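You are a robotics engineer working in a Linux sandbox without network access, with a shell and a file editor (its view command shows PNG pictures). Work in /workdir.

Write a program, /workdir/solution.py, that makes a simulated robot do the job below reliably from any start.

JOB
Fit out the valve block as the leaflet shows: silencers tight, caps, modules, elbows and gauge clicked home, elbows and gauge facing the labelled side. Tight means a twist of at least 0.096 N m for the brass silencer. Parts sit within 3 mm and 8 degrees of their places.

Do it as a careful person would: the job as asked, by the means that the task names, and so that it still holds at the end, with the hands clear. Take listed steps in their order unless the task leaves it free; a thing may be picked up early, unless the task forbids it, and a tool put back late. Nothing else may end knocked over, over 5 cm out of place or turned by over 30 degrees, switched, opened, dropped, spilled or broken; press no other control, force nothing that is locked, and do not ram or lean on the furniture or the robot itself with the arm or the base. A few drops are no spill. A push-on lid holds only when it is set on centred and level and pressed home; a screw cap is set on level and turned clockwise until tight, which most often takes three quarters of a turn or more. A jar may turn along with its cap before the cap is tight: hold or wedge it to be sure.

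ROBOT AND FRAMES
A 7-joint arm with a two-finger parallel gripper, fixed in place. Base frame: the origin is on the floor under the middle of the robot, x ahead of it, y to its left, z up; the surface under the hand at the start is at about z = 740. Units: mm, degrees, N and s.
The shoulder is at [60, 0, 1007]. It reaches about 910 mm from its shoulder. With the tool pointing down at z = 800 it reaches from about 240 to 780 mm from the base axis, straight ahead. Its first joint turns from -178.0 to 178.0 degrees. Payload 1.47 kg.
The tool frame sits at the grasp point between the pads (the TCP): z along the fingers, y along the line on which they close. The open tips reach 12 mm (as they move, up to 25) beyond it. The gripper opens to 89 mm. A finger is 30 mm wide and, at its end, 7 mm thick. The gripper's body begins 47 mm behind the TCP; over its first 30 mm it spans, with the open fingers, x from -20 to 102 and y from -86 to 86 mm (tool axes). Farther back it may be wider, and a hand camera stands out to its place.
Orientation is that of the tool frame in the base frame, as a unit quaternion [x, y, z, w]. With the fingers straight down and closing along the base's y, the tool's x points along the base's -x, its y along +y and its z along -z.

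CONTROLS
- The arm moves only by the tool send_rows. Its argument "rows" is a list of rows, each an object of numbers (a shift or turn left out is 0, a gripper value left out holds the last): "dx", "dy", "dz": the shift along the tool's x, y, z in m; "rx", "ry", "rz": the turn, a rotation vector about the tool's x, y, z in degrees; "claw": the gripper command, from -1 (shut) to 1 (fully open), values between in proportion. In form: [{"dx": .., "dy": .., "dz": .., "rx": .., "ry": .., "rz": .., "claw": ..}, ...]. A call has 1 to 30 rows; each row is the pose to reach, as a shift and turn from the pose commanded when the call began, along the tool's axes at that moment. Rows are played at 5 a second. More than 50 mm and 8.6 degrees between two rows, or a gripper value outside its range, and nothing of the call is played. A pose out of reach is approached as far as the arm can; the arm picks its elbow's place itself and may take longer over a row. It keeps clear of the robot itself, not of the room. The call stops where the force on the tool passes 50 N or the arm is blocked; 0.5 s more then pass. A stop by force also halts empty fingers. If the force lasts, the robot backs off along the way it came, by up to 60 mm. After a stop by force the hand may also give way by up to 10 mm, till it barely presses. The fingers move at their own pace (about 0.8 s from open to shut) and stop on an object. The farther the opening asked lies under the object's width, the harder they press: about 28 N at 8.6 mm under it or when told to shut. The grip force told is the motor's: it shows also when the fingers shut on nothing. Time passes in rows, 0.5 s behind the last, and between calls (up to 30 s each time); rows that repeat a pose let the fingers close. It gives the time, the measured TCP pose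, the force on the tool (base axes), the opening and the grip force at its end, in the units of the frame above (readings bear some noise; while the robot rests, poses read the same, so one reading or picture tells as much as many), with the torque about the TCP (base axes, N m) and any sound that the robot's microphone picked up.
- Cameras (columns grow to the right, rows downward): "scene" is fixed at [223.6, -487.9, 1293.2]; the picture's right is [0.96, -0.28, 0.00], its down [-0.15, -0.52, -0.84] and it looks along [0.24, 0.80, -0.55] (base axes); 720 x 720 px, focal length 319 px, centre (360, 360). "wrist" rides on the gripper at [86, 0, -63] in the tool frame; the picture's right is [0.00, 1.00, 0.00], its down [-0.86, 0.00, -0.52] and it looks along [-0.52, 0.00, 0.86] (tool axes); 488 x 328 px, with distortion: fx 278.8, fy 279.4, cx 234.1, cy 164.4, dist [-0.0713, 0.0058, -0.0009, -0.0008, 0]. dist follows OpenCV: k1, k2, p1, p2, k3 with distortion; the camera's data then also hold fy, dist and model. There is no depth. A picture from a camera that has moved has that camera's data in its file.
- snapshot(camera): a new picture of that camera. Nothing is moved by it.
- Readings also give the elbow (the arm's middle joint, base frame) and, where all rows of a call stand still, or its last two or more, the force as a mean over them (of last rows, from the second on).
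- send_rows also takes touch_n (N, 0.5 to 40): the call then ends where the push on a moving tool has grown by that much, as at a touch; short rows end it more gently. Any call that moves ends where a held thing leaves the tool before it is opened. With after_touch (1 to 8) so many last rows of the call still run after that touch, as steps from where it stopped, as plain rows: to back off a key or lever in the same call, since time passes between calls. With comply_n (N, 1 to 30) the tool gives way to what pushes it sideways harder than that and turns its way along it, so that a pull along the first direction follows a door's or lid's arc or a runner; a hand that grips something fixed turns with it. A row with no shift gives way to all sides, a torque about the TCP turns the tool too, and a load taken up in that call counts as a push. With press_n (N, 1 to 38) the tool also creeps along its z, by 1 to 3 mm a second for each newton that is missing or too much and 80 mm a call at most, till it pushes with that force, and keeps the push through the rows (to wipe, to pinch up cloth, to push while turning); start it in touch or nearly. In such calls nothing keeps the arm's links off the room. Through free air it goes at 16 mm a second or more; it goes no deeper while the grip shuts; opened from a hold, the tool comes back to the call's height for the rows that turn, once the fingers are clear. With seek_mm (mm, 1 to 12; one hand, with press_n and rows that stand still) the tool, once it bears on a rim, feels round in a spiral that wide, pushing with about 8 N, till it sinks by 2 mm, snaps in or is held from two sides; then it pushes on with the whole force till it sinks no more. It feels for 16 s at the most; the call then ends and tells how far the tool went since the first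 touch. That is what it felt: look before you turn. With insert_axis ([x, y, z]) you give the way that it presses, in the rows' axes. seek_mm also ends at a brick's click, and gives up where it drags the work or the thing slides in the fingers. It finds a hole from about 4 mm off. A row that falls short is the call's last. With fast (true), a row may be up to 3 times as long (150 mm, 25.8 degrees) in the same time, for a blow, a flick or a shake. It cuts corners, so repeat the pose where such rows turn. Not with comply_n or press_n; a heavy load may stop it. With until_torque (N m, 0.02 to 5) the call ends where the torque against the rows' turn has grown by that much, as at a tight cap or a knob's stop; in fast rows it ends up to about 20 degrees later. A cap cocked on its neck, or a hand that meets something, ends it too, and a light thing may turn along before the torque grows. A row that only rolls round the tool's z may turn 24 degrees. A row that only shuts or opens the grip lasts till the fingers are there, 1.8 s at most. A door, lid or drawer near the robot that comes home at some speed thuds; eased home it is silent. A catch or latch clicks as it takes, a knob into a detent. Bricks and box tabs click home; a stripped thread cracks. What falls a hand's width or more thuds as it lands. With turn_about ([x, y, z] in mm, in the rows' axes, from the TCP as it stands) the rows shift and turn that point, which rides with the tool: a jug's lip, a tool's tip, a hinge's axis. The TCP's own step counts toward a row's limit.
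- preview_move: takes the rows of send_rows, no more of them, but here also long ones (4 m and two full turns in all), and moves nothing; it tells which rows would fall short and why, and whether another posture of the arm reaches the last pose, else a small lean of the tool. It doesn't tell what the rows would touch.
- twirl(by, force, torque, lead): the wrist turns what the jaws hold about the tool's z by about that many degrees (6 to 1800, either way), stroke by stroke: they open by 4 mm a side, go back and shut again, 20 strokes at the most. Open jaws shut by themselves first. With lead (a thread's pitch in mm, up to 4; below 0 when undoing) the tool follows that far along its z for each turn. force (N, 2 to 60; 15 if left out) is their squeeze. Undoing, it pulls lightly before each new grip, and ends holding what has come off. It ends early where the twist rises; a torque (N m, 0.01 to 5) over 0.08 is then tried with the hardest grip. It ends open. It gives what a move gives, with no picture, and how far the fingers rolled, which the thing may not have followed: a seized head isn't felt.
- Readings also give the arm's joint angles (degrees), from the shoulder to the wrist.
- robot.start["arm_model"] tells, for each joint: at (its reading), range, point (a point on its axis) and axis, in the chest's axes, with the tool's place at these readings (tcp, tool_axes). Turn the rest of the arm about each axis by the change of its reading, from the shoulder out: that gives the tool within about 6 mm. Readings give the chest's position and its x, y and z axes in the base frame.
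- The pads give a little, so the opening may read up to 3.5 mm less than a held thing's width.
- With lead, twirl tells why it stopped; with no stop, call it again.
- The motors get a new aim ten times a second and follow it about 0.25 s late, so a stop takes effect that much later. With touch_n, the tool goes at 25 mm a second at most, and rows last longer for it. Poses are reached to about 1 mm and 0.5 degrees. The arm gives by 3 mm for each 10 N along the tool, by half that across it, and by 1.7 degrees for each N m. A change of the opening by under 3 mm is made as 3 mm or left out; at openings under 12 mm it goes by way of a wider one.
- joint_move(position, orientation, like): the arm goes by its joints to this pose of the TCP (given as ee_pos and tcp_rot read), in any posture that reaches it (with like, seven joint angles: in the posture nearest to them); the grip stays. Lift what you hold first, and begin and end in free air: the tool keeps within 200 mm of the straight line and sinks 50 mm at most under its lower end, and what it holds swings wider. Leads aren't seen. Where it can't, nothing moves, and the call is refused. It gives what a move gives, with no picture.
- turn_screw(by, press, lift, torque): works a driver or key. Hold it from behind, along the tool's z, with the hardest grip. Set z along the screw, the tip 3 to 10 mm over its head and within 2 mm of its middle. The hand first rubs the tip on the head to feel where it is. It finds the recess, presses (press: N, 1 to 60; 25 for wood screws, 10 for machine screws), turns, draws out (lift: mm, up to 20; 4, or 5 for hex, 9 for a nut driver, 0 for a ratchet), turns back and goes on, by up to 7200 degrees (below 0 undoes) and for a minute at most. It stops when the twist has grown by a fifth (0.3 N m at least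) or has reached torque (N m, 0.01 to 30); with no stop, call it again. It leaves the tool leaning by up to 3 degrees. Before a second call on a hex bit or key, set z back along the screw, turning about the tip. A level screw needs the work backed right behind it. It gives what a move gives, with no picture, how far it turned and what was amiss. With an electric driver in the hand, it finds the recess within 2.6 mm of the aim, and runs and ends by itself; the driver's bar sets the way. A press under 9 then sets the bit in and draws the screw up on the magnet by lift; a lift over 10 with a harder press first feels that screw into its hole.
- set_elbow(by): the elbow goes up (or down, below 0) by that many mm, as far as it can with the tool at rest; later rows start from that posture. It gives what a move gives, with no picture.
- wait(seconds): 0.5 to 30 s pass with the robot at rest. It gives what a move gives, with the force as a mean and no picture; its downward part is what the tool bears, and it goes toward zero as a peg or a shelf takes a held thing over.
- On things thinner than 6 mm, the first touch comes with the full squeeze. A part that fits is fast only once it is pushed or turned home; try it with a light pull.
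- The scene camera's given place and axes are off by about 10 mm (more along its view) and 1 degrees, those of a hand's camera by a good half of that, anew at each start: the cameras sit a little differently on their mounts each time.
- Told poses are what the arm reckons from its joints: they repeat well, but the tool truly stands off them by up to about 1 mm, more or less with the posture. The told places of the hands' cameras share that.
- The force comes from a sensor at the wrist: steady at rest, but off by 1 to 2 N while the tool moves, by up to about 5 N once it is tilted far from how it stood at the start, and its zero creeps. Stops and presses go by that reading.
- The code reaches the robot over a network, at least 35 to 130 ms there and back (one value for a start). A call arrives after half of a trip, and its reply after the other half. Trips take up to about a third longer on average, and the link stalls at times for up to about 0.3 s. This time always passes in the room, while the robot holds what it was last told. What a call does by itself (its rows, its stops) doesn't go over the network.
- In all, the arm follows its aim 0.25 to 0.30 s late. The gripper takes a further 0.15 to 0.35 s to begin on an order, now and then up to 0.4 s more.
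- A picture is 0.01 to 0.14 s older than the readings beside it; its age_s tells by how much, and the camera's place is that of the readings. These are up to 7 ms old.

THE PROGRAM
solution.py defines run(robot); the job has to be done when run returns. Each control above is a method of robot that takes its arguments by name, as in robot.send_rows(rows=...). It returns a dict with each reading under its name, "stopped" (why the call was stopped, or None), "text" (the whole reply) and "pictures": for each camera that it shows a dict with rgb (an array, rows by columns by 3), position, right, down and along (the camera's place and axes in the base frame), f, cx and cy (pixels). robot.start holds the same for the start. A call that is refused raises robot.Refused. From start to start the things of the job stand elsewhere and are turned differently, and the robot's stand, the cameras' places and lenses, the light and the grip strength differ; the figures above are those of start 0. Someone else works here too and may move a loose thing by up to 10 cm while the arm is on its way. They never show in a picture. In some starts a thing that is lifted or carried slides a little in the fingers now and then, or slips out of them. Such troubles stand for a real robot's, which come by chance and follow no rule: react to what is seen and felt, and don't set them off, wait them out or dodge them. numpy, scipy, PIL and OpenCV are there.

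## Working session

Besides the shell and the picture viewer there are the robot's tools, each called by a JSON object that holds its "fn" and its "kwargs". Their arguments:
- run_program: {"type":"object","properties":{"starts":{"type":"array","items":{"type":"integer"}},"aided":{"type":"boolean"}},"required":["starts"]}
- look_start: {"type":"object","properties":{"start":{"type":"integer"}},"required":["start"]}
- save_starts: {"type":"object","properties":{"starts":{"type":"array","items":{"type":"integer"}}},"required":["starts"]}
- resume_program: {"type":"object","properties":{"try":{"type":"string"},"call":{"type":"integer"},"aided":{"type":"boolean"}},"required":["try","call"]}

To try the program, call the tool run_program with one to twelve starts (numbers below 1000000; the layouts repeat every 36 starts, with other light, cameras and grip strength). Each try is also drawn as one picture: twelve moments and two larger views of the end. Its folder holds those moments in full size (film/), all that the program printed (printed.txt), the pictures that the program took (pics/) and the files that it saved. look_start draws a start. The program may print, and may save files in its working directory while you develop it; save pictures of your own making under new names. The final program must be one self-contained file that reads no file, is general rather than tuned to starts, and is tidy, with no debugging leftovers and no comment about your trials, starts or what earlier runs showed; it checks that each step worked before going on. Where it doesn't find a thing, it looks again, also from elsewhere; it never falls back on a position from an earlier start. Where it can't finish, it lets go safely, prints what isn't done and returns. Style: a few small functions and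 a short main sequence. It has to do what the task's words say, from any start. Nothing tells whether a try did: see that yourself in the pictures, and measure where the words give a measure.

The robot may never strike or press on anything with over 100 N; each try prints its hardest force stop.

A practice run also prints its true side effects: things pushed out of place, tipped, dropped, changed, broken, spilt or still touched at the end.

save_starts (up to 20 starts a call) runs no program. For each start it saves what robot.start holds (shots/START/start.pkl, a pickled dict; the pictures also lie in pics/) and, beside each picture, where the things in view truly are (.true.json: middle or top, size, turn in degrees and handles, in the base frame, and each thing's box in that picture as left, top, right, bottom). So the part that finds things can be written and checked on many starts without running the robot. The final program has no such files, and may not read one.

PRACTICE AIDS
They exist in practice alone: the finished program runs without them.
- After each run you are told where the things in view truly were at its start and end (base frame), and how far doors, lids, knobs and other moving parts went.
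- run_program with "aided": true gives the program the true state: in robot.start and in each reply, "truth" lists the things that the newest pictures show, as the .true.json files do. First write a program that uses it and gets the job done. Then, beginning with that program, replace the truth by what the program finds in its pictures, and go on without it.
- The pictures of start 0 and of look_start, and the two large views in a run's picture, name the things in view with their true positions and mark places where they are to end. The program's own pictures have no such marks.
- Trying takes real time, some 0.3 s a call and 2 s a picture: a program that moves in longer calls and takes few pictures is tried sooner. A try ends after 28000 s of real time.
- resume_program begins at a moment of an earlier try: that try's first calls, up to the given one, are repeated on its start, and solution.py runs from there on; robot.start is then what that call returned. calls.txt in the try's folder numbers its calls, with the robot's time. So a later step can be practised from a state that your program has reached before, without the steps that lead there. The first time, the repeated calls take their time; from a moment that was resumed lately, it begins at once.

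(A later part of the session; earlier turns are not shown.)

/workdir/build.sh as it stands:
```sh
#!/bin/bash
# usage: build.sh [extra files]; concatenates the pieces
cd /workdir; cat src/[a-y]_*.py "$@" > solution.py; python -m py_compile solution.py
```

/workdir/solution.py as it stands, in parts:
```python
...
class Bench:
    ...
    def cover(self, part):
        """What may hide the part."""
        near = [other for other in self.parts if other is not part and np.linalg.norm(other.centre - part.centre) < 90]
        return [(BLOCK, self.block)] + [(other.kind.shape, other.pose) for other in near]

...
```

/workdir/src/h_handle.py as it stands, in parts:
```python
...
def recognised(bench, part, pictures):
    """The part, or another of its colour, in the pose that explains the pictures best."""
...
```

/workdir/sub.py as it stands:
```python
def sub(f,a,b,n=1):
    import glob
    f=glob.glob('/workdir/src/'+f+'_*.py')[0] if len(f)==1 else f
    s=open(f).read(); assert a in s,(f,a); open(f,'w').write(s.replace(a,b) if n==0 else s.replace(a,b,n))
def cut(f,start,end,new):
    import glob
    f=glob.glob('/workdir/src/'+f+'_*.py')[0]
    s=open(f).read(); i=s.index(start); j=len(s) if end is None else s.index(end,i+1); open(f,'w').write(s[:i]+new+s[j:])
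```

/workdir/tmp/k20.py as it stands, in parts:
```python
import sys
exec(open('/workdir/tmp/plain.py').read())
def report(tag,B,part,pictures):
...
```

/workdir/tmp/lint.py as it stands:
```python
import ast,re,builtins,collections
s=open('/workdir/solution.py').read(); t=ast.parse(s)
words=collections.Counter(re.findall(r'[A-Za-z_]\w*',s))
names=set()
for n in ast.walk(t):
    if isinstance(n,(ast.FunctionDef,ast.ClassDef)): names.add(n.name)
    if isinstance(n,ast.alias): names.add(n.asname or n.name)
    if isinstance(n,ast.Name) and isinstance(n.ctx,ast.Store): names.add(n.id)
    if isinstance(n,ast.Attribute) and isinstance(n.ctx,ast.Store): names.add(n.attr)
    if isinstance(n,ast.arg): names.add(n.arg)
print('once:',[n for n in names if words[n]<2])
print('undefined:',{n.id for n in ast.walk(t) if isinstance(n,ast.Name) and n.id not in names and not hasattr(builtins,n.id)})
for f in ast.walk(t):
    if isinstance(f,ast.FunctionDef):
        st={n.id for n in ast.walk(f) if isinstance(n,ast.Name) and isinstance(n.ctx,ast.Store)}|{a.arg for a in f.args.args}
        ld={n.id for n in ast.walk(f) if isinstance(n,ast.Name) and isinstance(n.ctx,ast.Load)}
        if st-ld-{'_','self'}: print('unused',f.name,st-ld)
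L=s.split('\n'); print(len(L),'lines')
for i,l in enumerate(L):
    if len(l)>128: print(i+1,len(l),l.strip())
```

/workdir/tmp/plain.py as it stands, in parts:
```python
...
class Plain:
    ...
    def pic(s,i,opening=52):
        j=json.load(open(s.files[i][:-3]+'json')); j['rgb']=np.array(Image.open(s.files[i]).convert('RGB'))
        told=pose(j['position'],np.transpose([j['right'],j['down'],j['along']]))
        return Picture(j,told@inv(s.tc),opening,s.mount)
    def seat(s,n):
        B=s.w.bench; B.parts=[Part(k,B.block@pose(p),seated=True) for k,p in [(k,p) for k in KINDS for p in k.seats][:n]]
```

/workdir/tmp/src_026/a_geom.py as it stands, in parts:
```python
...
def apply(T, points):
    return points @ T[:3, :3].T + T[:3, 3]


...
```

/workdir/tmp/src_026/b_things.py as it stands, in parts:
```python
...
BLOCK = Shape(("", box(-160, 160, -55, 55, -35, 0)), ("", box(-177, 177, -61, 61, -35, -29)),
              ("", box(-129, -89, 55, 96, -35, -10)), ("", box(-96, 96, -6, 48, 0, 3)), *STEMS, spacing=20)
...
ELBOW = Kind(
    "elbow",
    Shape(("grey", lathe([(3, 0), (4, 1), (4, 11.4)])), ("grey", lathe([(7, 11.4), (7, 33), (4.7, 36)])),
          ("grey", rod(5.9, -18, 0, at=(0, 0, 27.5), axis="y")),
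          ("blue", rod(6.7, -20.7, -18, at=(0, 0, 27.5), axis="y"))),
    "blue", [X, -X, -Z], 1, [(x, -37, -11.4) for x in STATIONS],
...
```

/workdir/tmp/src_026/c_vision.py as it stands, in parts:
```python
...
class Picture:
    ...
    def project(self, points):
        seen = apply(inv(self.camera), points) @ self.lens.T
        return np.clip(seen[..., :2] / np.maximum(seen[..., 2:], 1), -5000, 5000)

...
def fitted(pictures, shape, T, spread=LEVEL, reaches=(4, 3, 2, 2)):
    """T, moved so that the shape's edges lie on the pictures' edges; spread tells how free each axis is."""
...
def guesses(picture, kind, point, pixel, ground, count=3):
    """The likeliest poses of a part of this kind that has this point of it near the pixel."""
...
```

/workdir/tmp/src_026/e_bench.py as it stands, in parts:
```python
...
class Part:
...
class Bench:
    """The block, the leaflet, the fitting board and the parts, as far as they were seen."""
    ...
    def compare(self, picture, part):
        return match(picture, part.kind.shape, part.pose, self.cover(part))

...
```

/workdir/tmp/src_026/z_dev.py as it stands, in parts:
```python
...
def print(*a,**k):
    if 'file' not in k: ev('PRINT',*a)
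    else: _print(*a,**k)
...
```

View /workdir/tmp/g026.png

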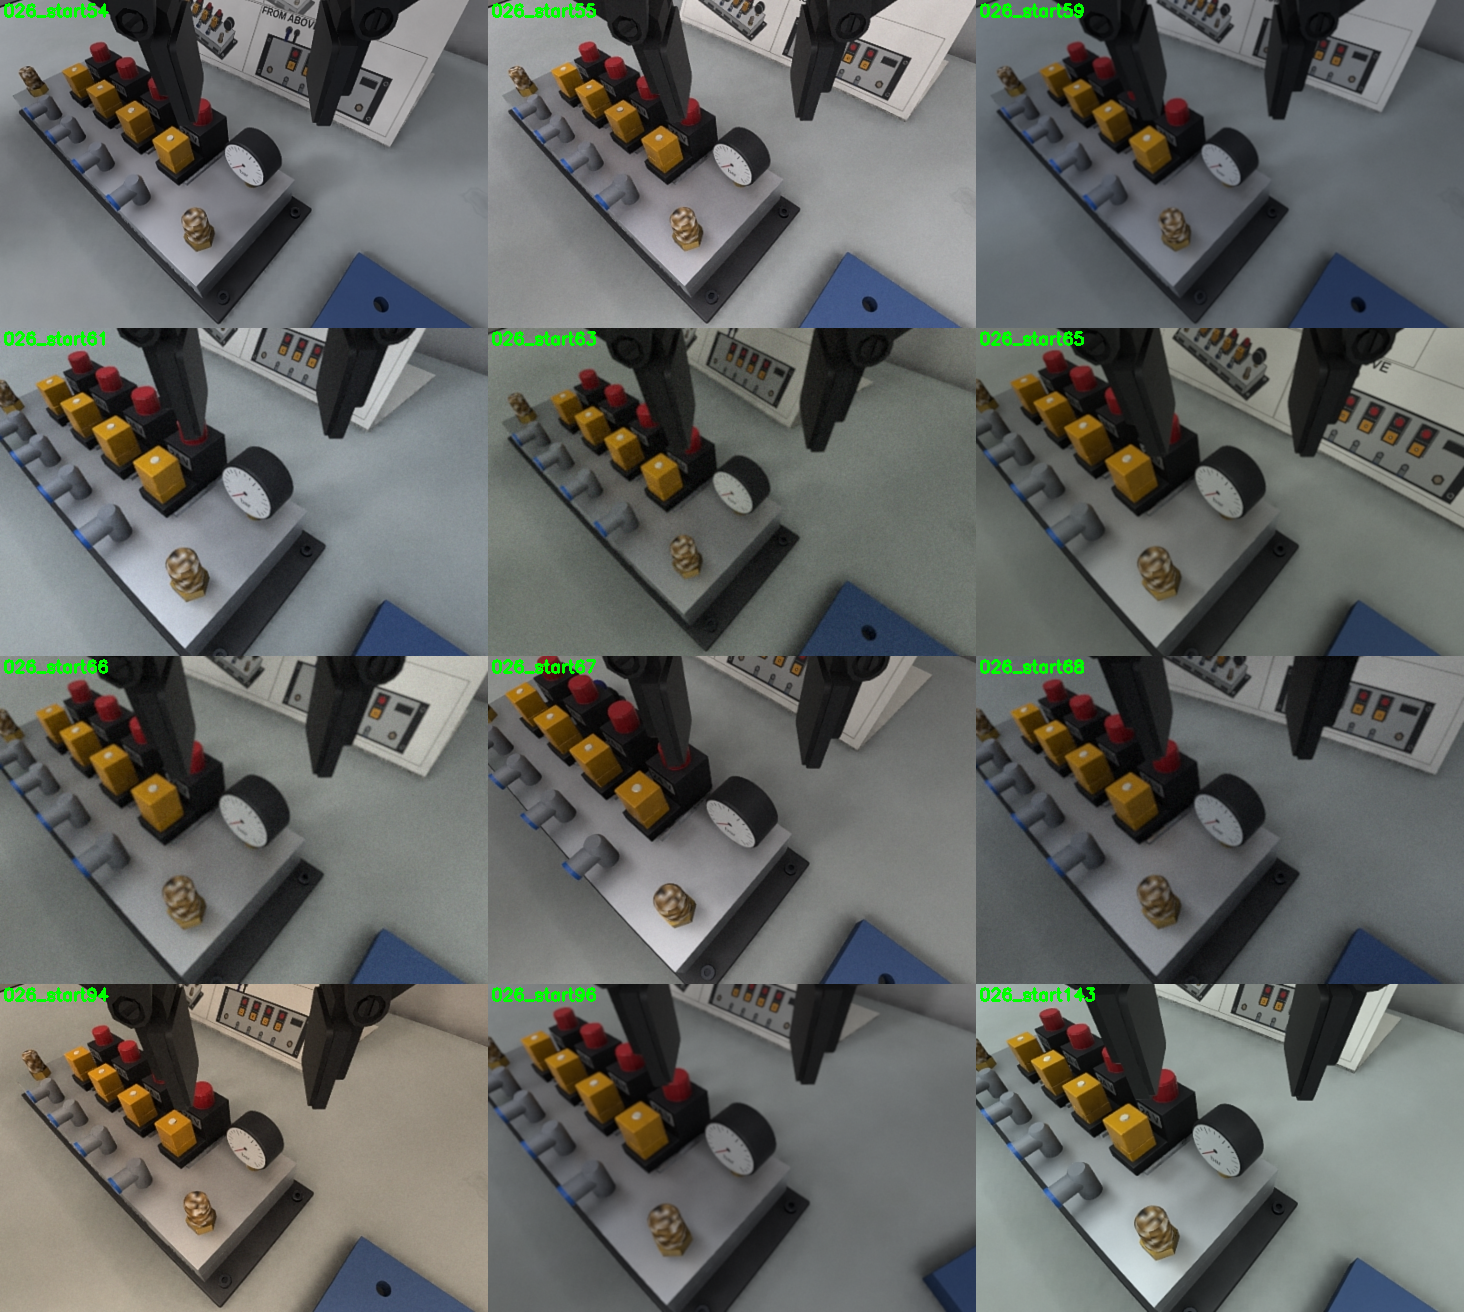

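View /workdir/tmp/e026.png

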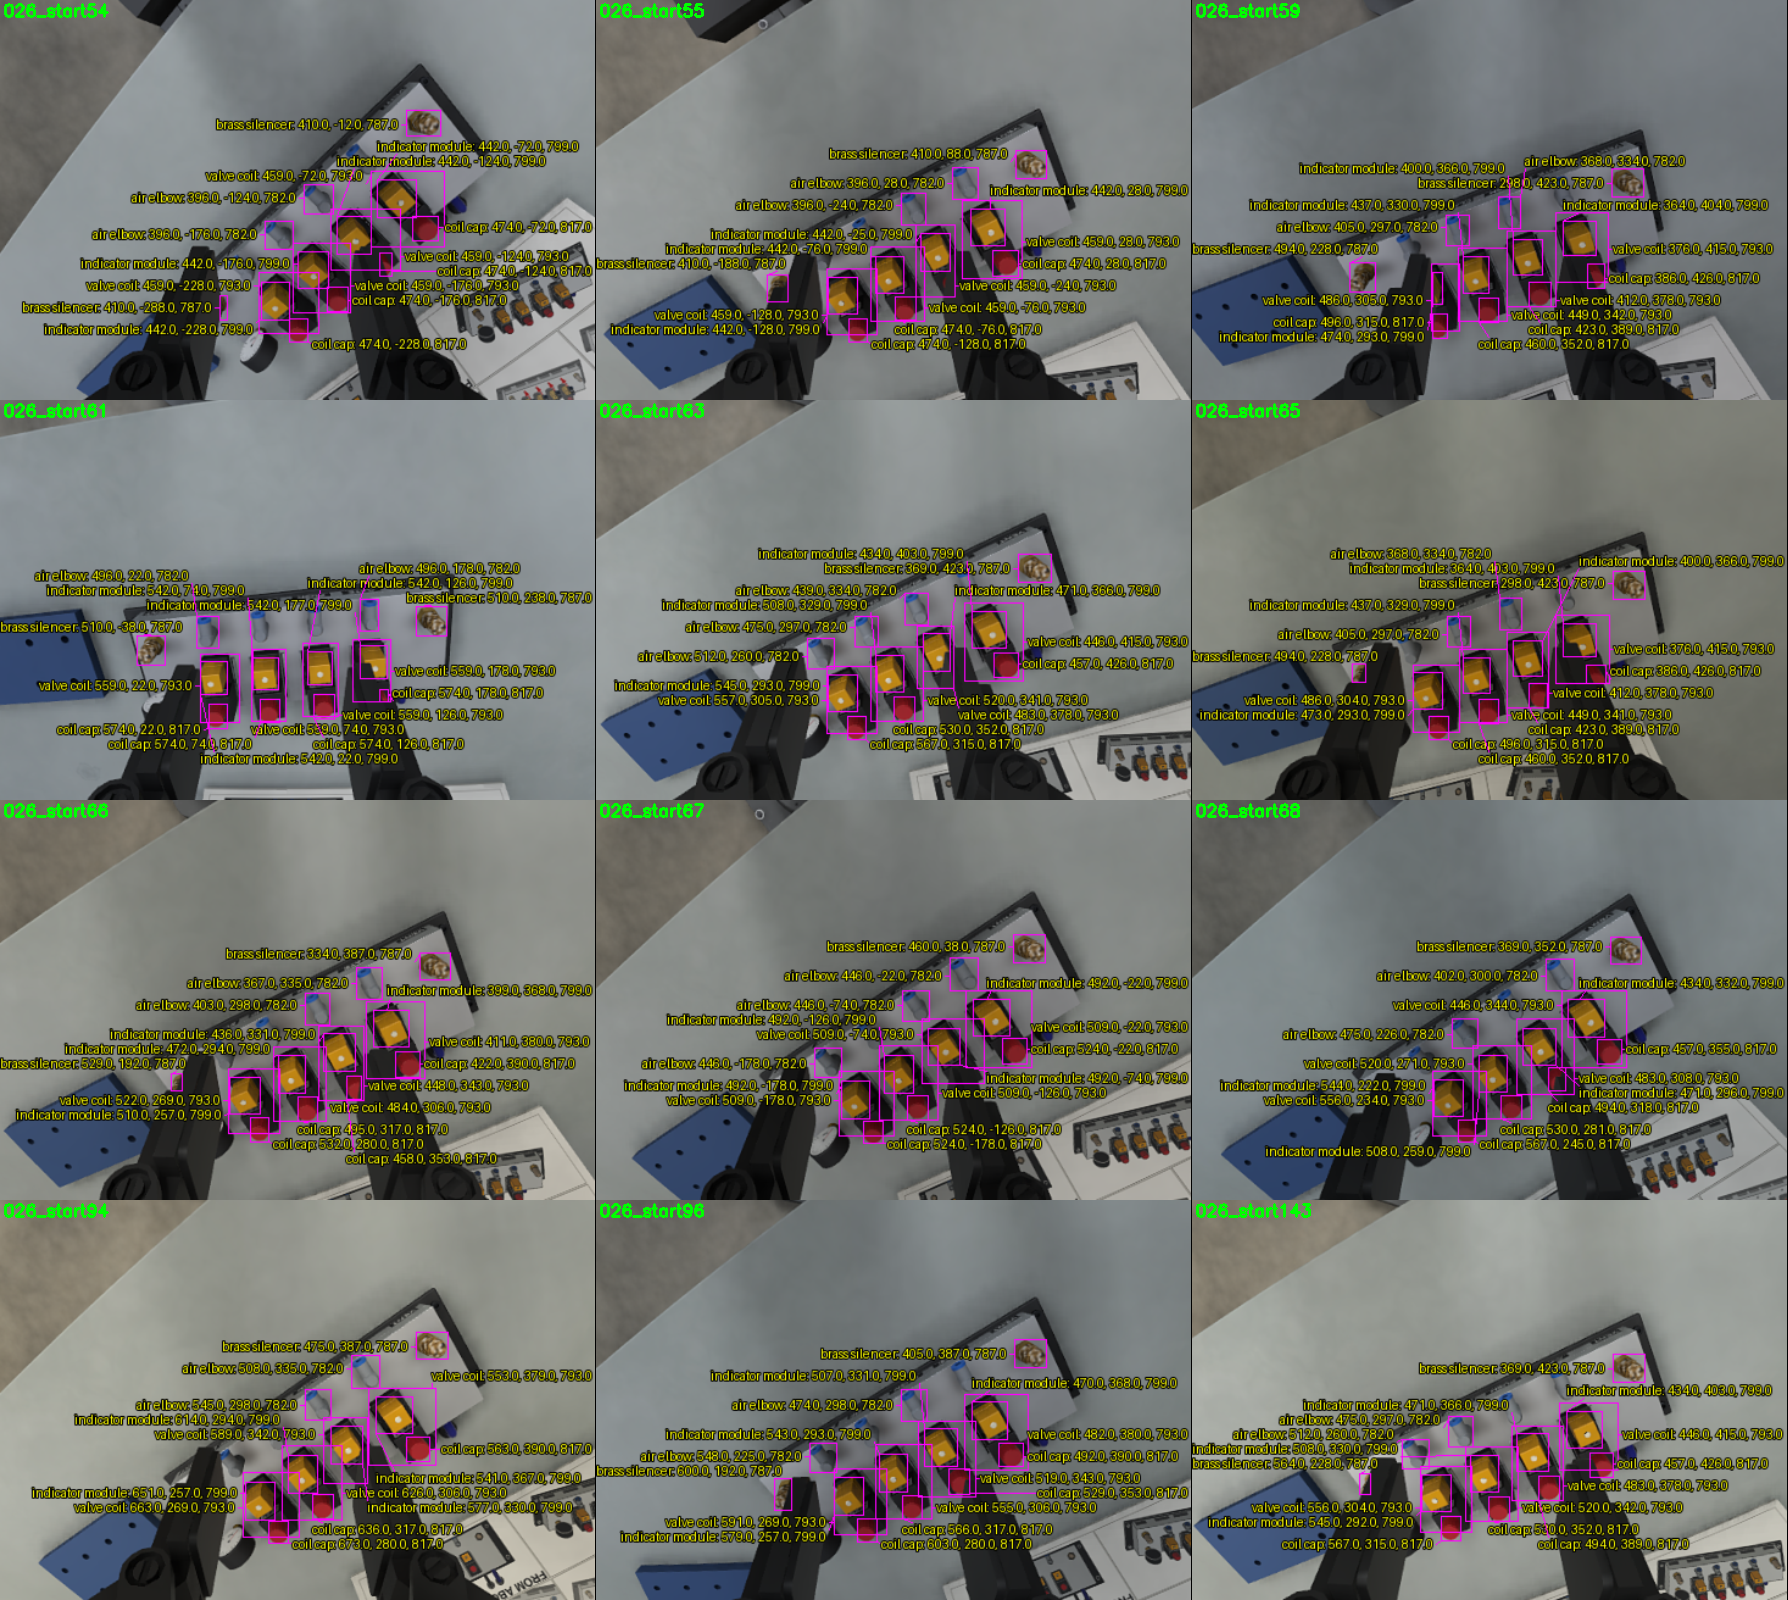

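View /workdir/tmp/s143.png

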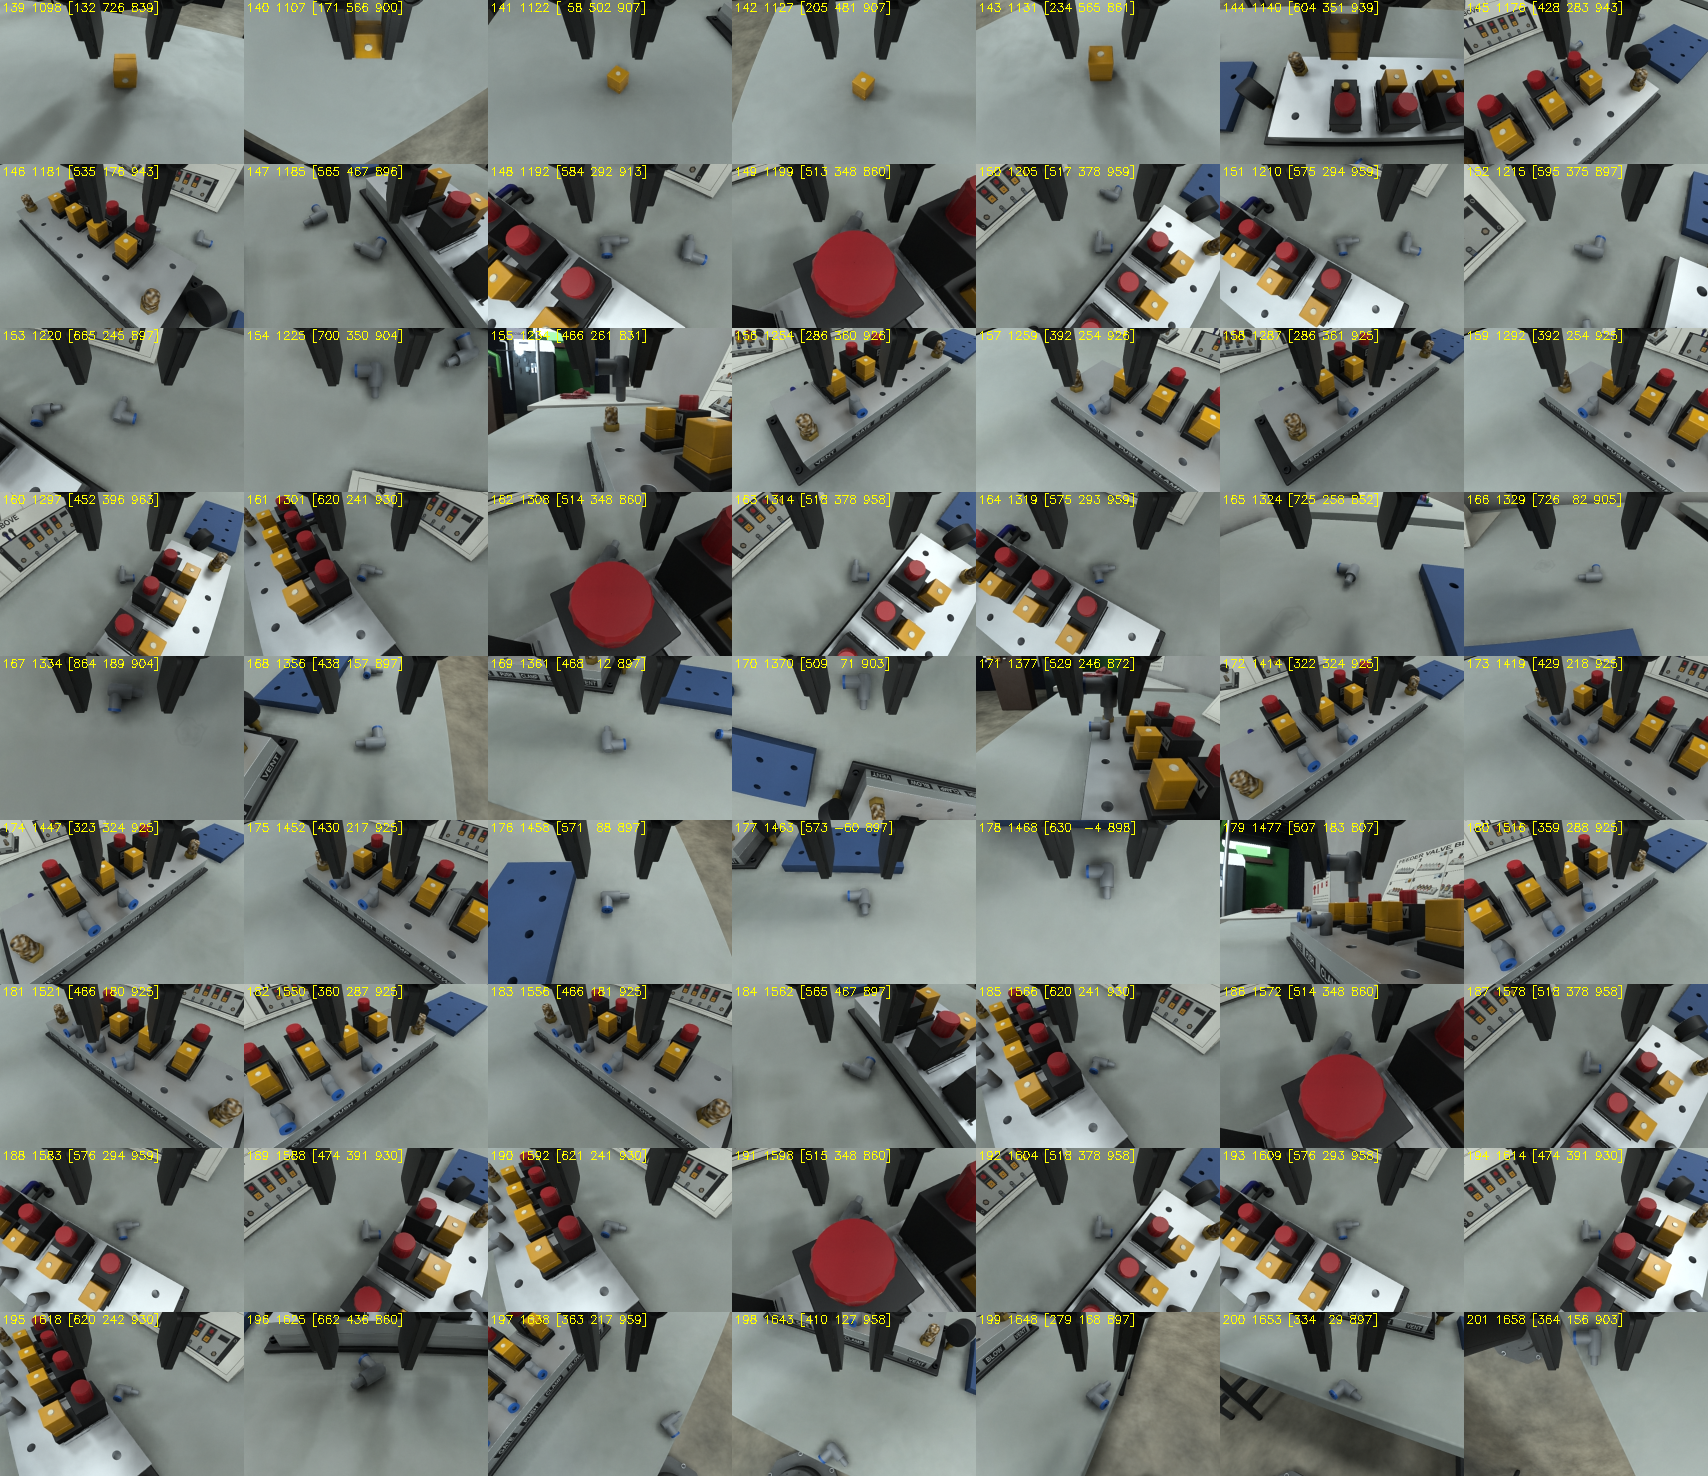

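```bash
cd /workdir && cat > tmp/k21.py <<'E'
import sys
exec(open('/workdir/tmp/plain.py').read())
P=Plain('026_start143'); B=P.w.bench; P.seat(14)
ps=[P.pic(i,45) for i in (147,148)]; c=np.array([599,367,747.])
part=recognised(B,Part(ELBOW,guesses(ps[0],ELBOW,ELBOW.shape.centre,ps[0].project(c),B.table,4)[0]),ps); before=part.pose
print(part.centre,sorted(round(np.linalg.norm(q.centre-part.centre)) for q in B.parts))
for R in (90,130):
    Bench.cover=lambda s,part:[(BLOCK,s.block)]+[(o.kind.shape,o.pose) for o in s.parts if o is not part and np.linalg.norm(o.centre-part.centre)<R]
    for i in (149,162,186,191):
        p=P.pic(i,28); T=fitted([p],ELBOW.shape,before)
        print(R,i,'shift %.1f'%np.linalg.norm(apply(T,ELBOW.shape.centre)-part.centre),*['col %.2f out %.2f vis %.2f |'%(m.colour,m.outline,m.visible) for m in (B.compare(p,replace(part,pose=t)) for t in (before,T))])
E
python tmp/k21.py
```

```text
[599.47 367.8  745.9 ] [89, 94, 96, 100, 106, 112, 125, 129, 138, 150, 167, 169, 176, 240]
90 149 shift 0.3 col 0.12 out 0.31 vis 1.00 | col 0.12 out 0.32 vis 1.00 |
90 162 shift 0.4 col 0.13 out 0.31 vis 1.00 | col 0.14 out 0.32 vis 1.00 |
90 186 shift 0.1 col 0.19 out 0.30 vis 1.00 | col 0.19 out 0.31 vis 1.00 |
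90 191 shift 0.2 col 0.19 out 0.31 vis 1.00 | col 0.19 out 0.31 vis 1.00 |
130 149 shift 0.3 col 0.48 out 0.60 vis 0.29 | col 0.48 out 0.63 vis 0.29 |
130 162 shift 0.4 col 0.47 out 0.58 vis 0.30 | col 0.49 out 0.61 vis 0.30 |
130 186 shift 0.1 col 0.50 out 0.60 vis 0.32 | col 0.50 out 0.61 vis 0.32 |
130 191 shift 0.2 col 0.49 out 0.61 vis 0.34 | col 0.49 out 0.61 vis 0.34 |
```

```bash
cd /workdir && python - <<'E'
from sub import *
sub('e','np.linalg.norm(other.centre - part.centre) < 90]','np.linalg.norm(other.centre - part.centre) < 130]')
E
./build.sh && python tmp/lint.py; diff solution.py tmp/sol_026.py; cp solution.py tmp/sol_027.py; mkdir -p tmp/src_027 && cp src/* tmp/src_027/
```

```text
once: ['run', '__post_init__']
undefined: {'lack', 'refusal', 'setback'}
1733 lines
916c916
<         near = [other for other in self.parts if other is not part and np.linalg.norm(other.centre - part.centre) < 130]
---
>         near = [other for other in self.parts if other is not part and np.linalg.norm(other.centre - part.centre) < 90]
```

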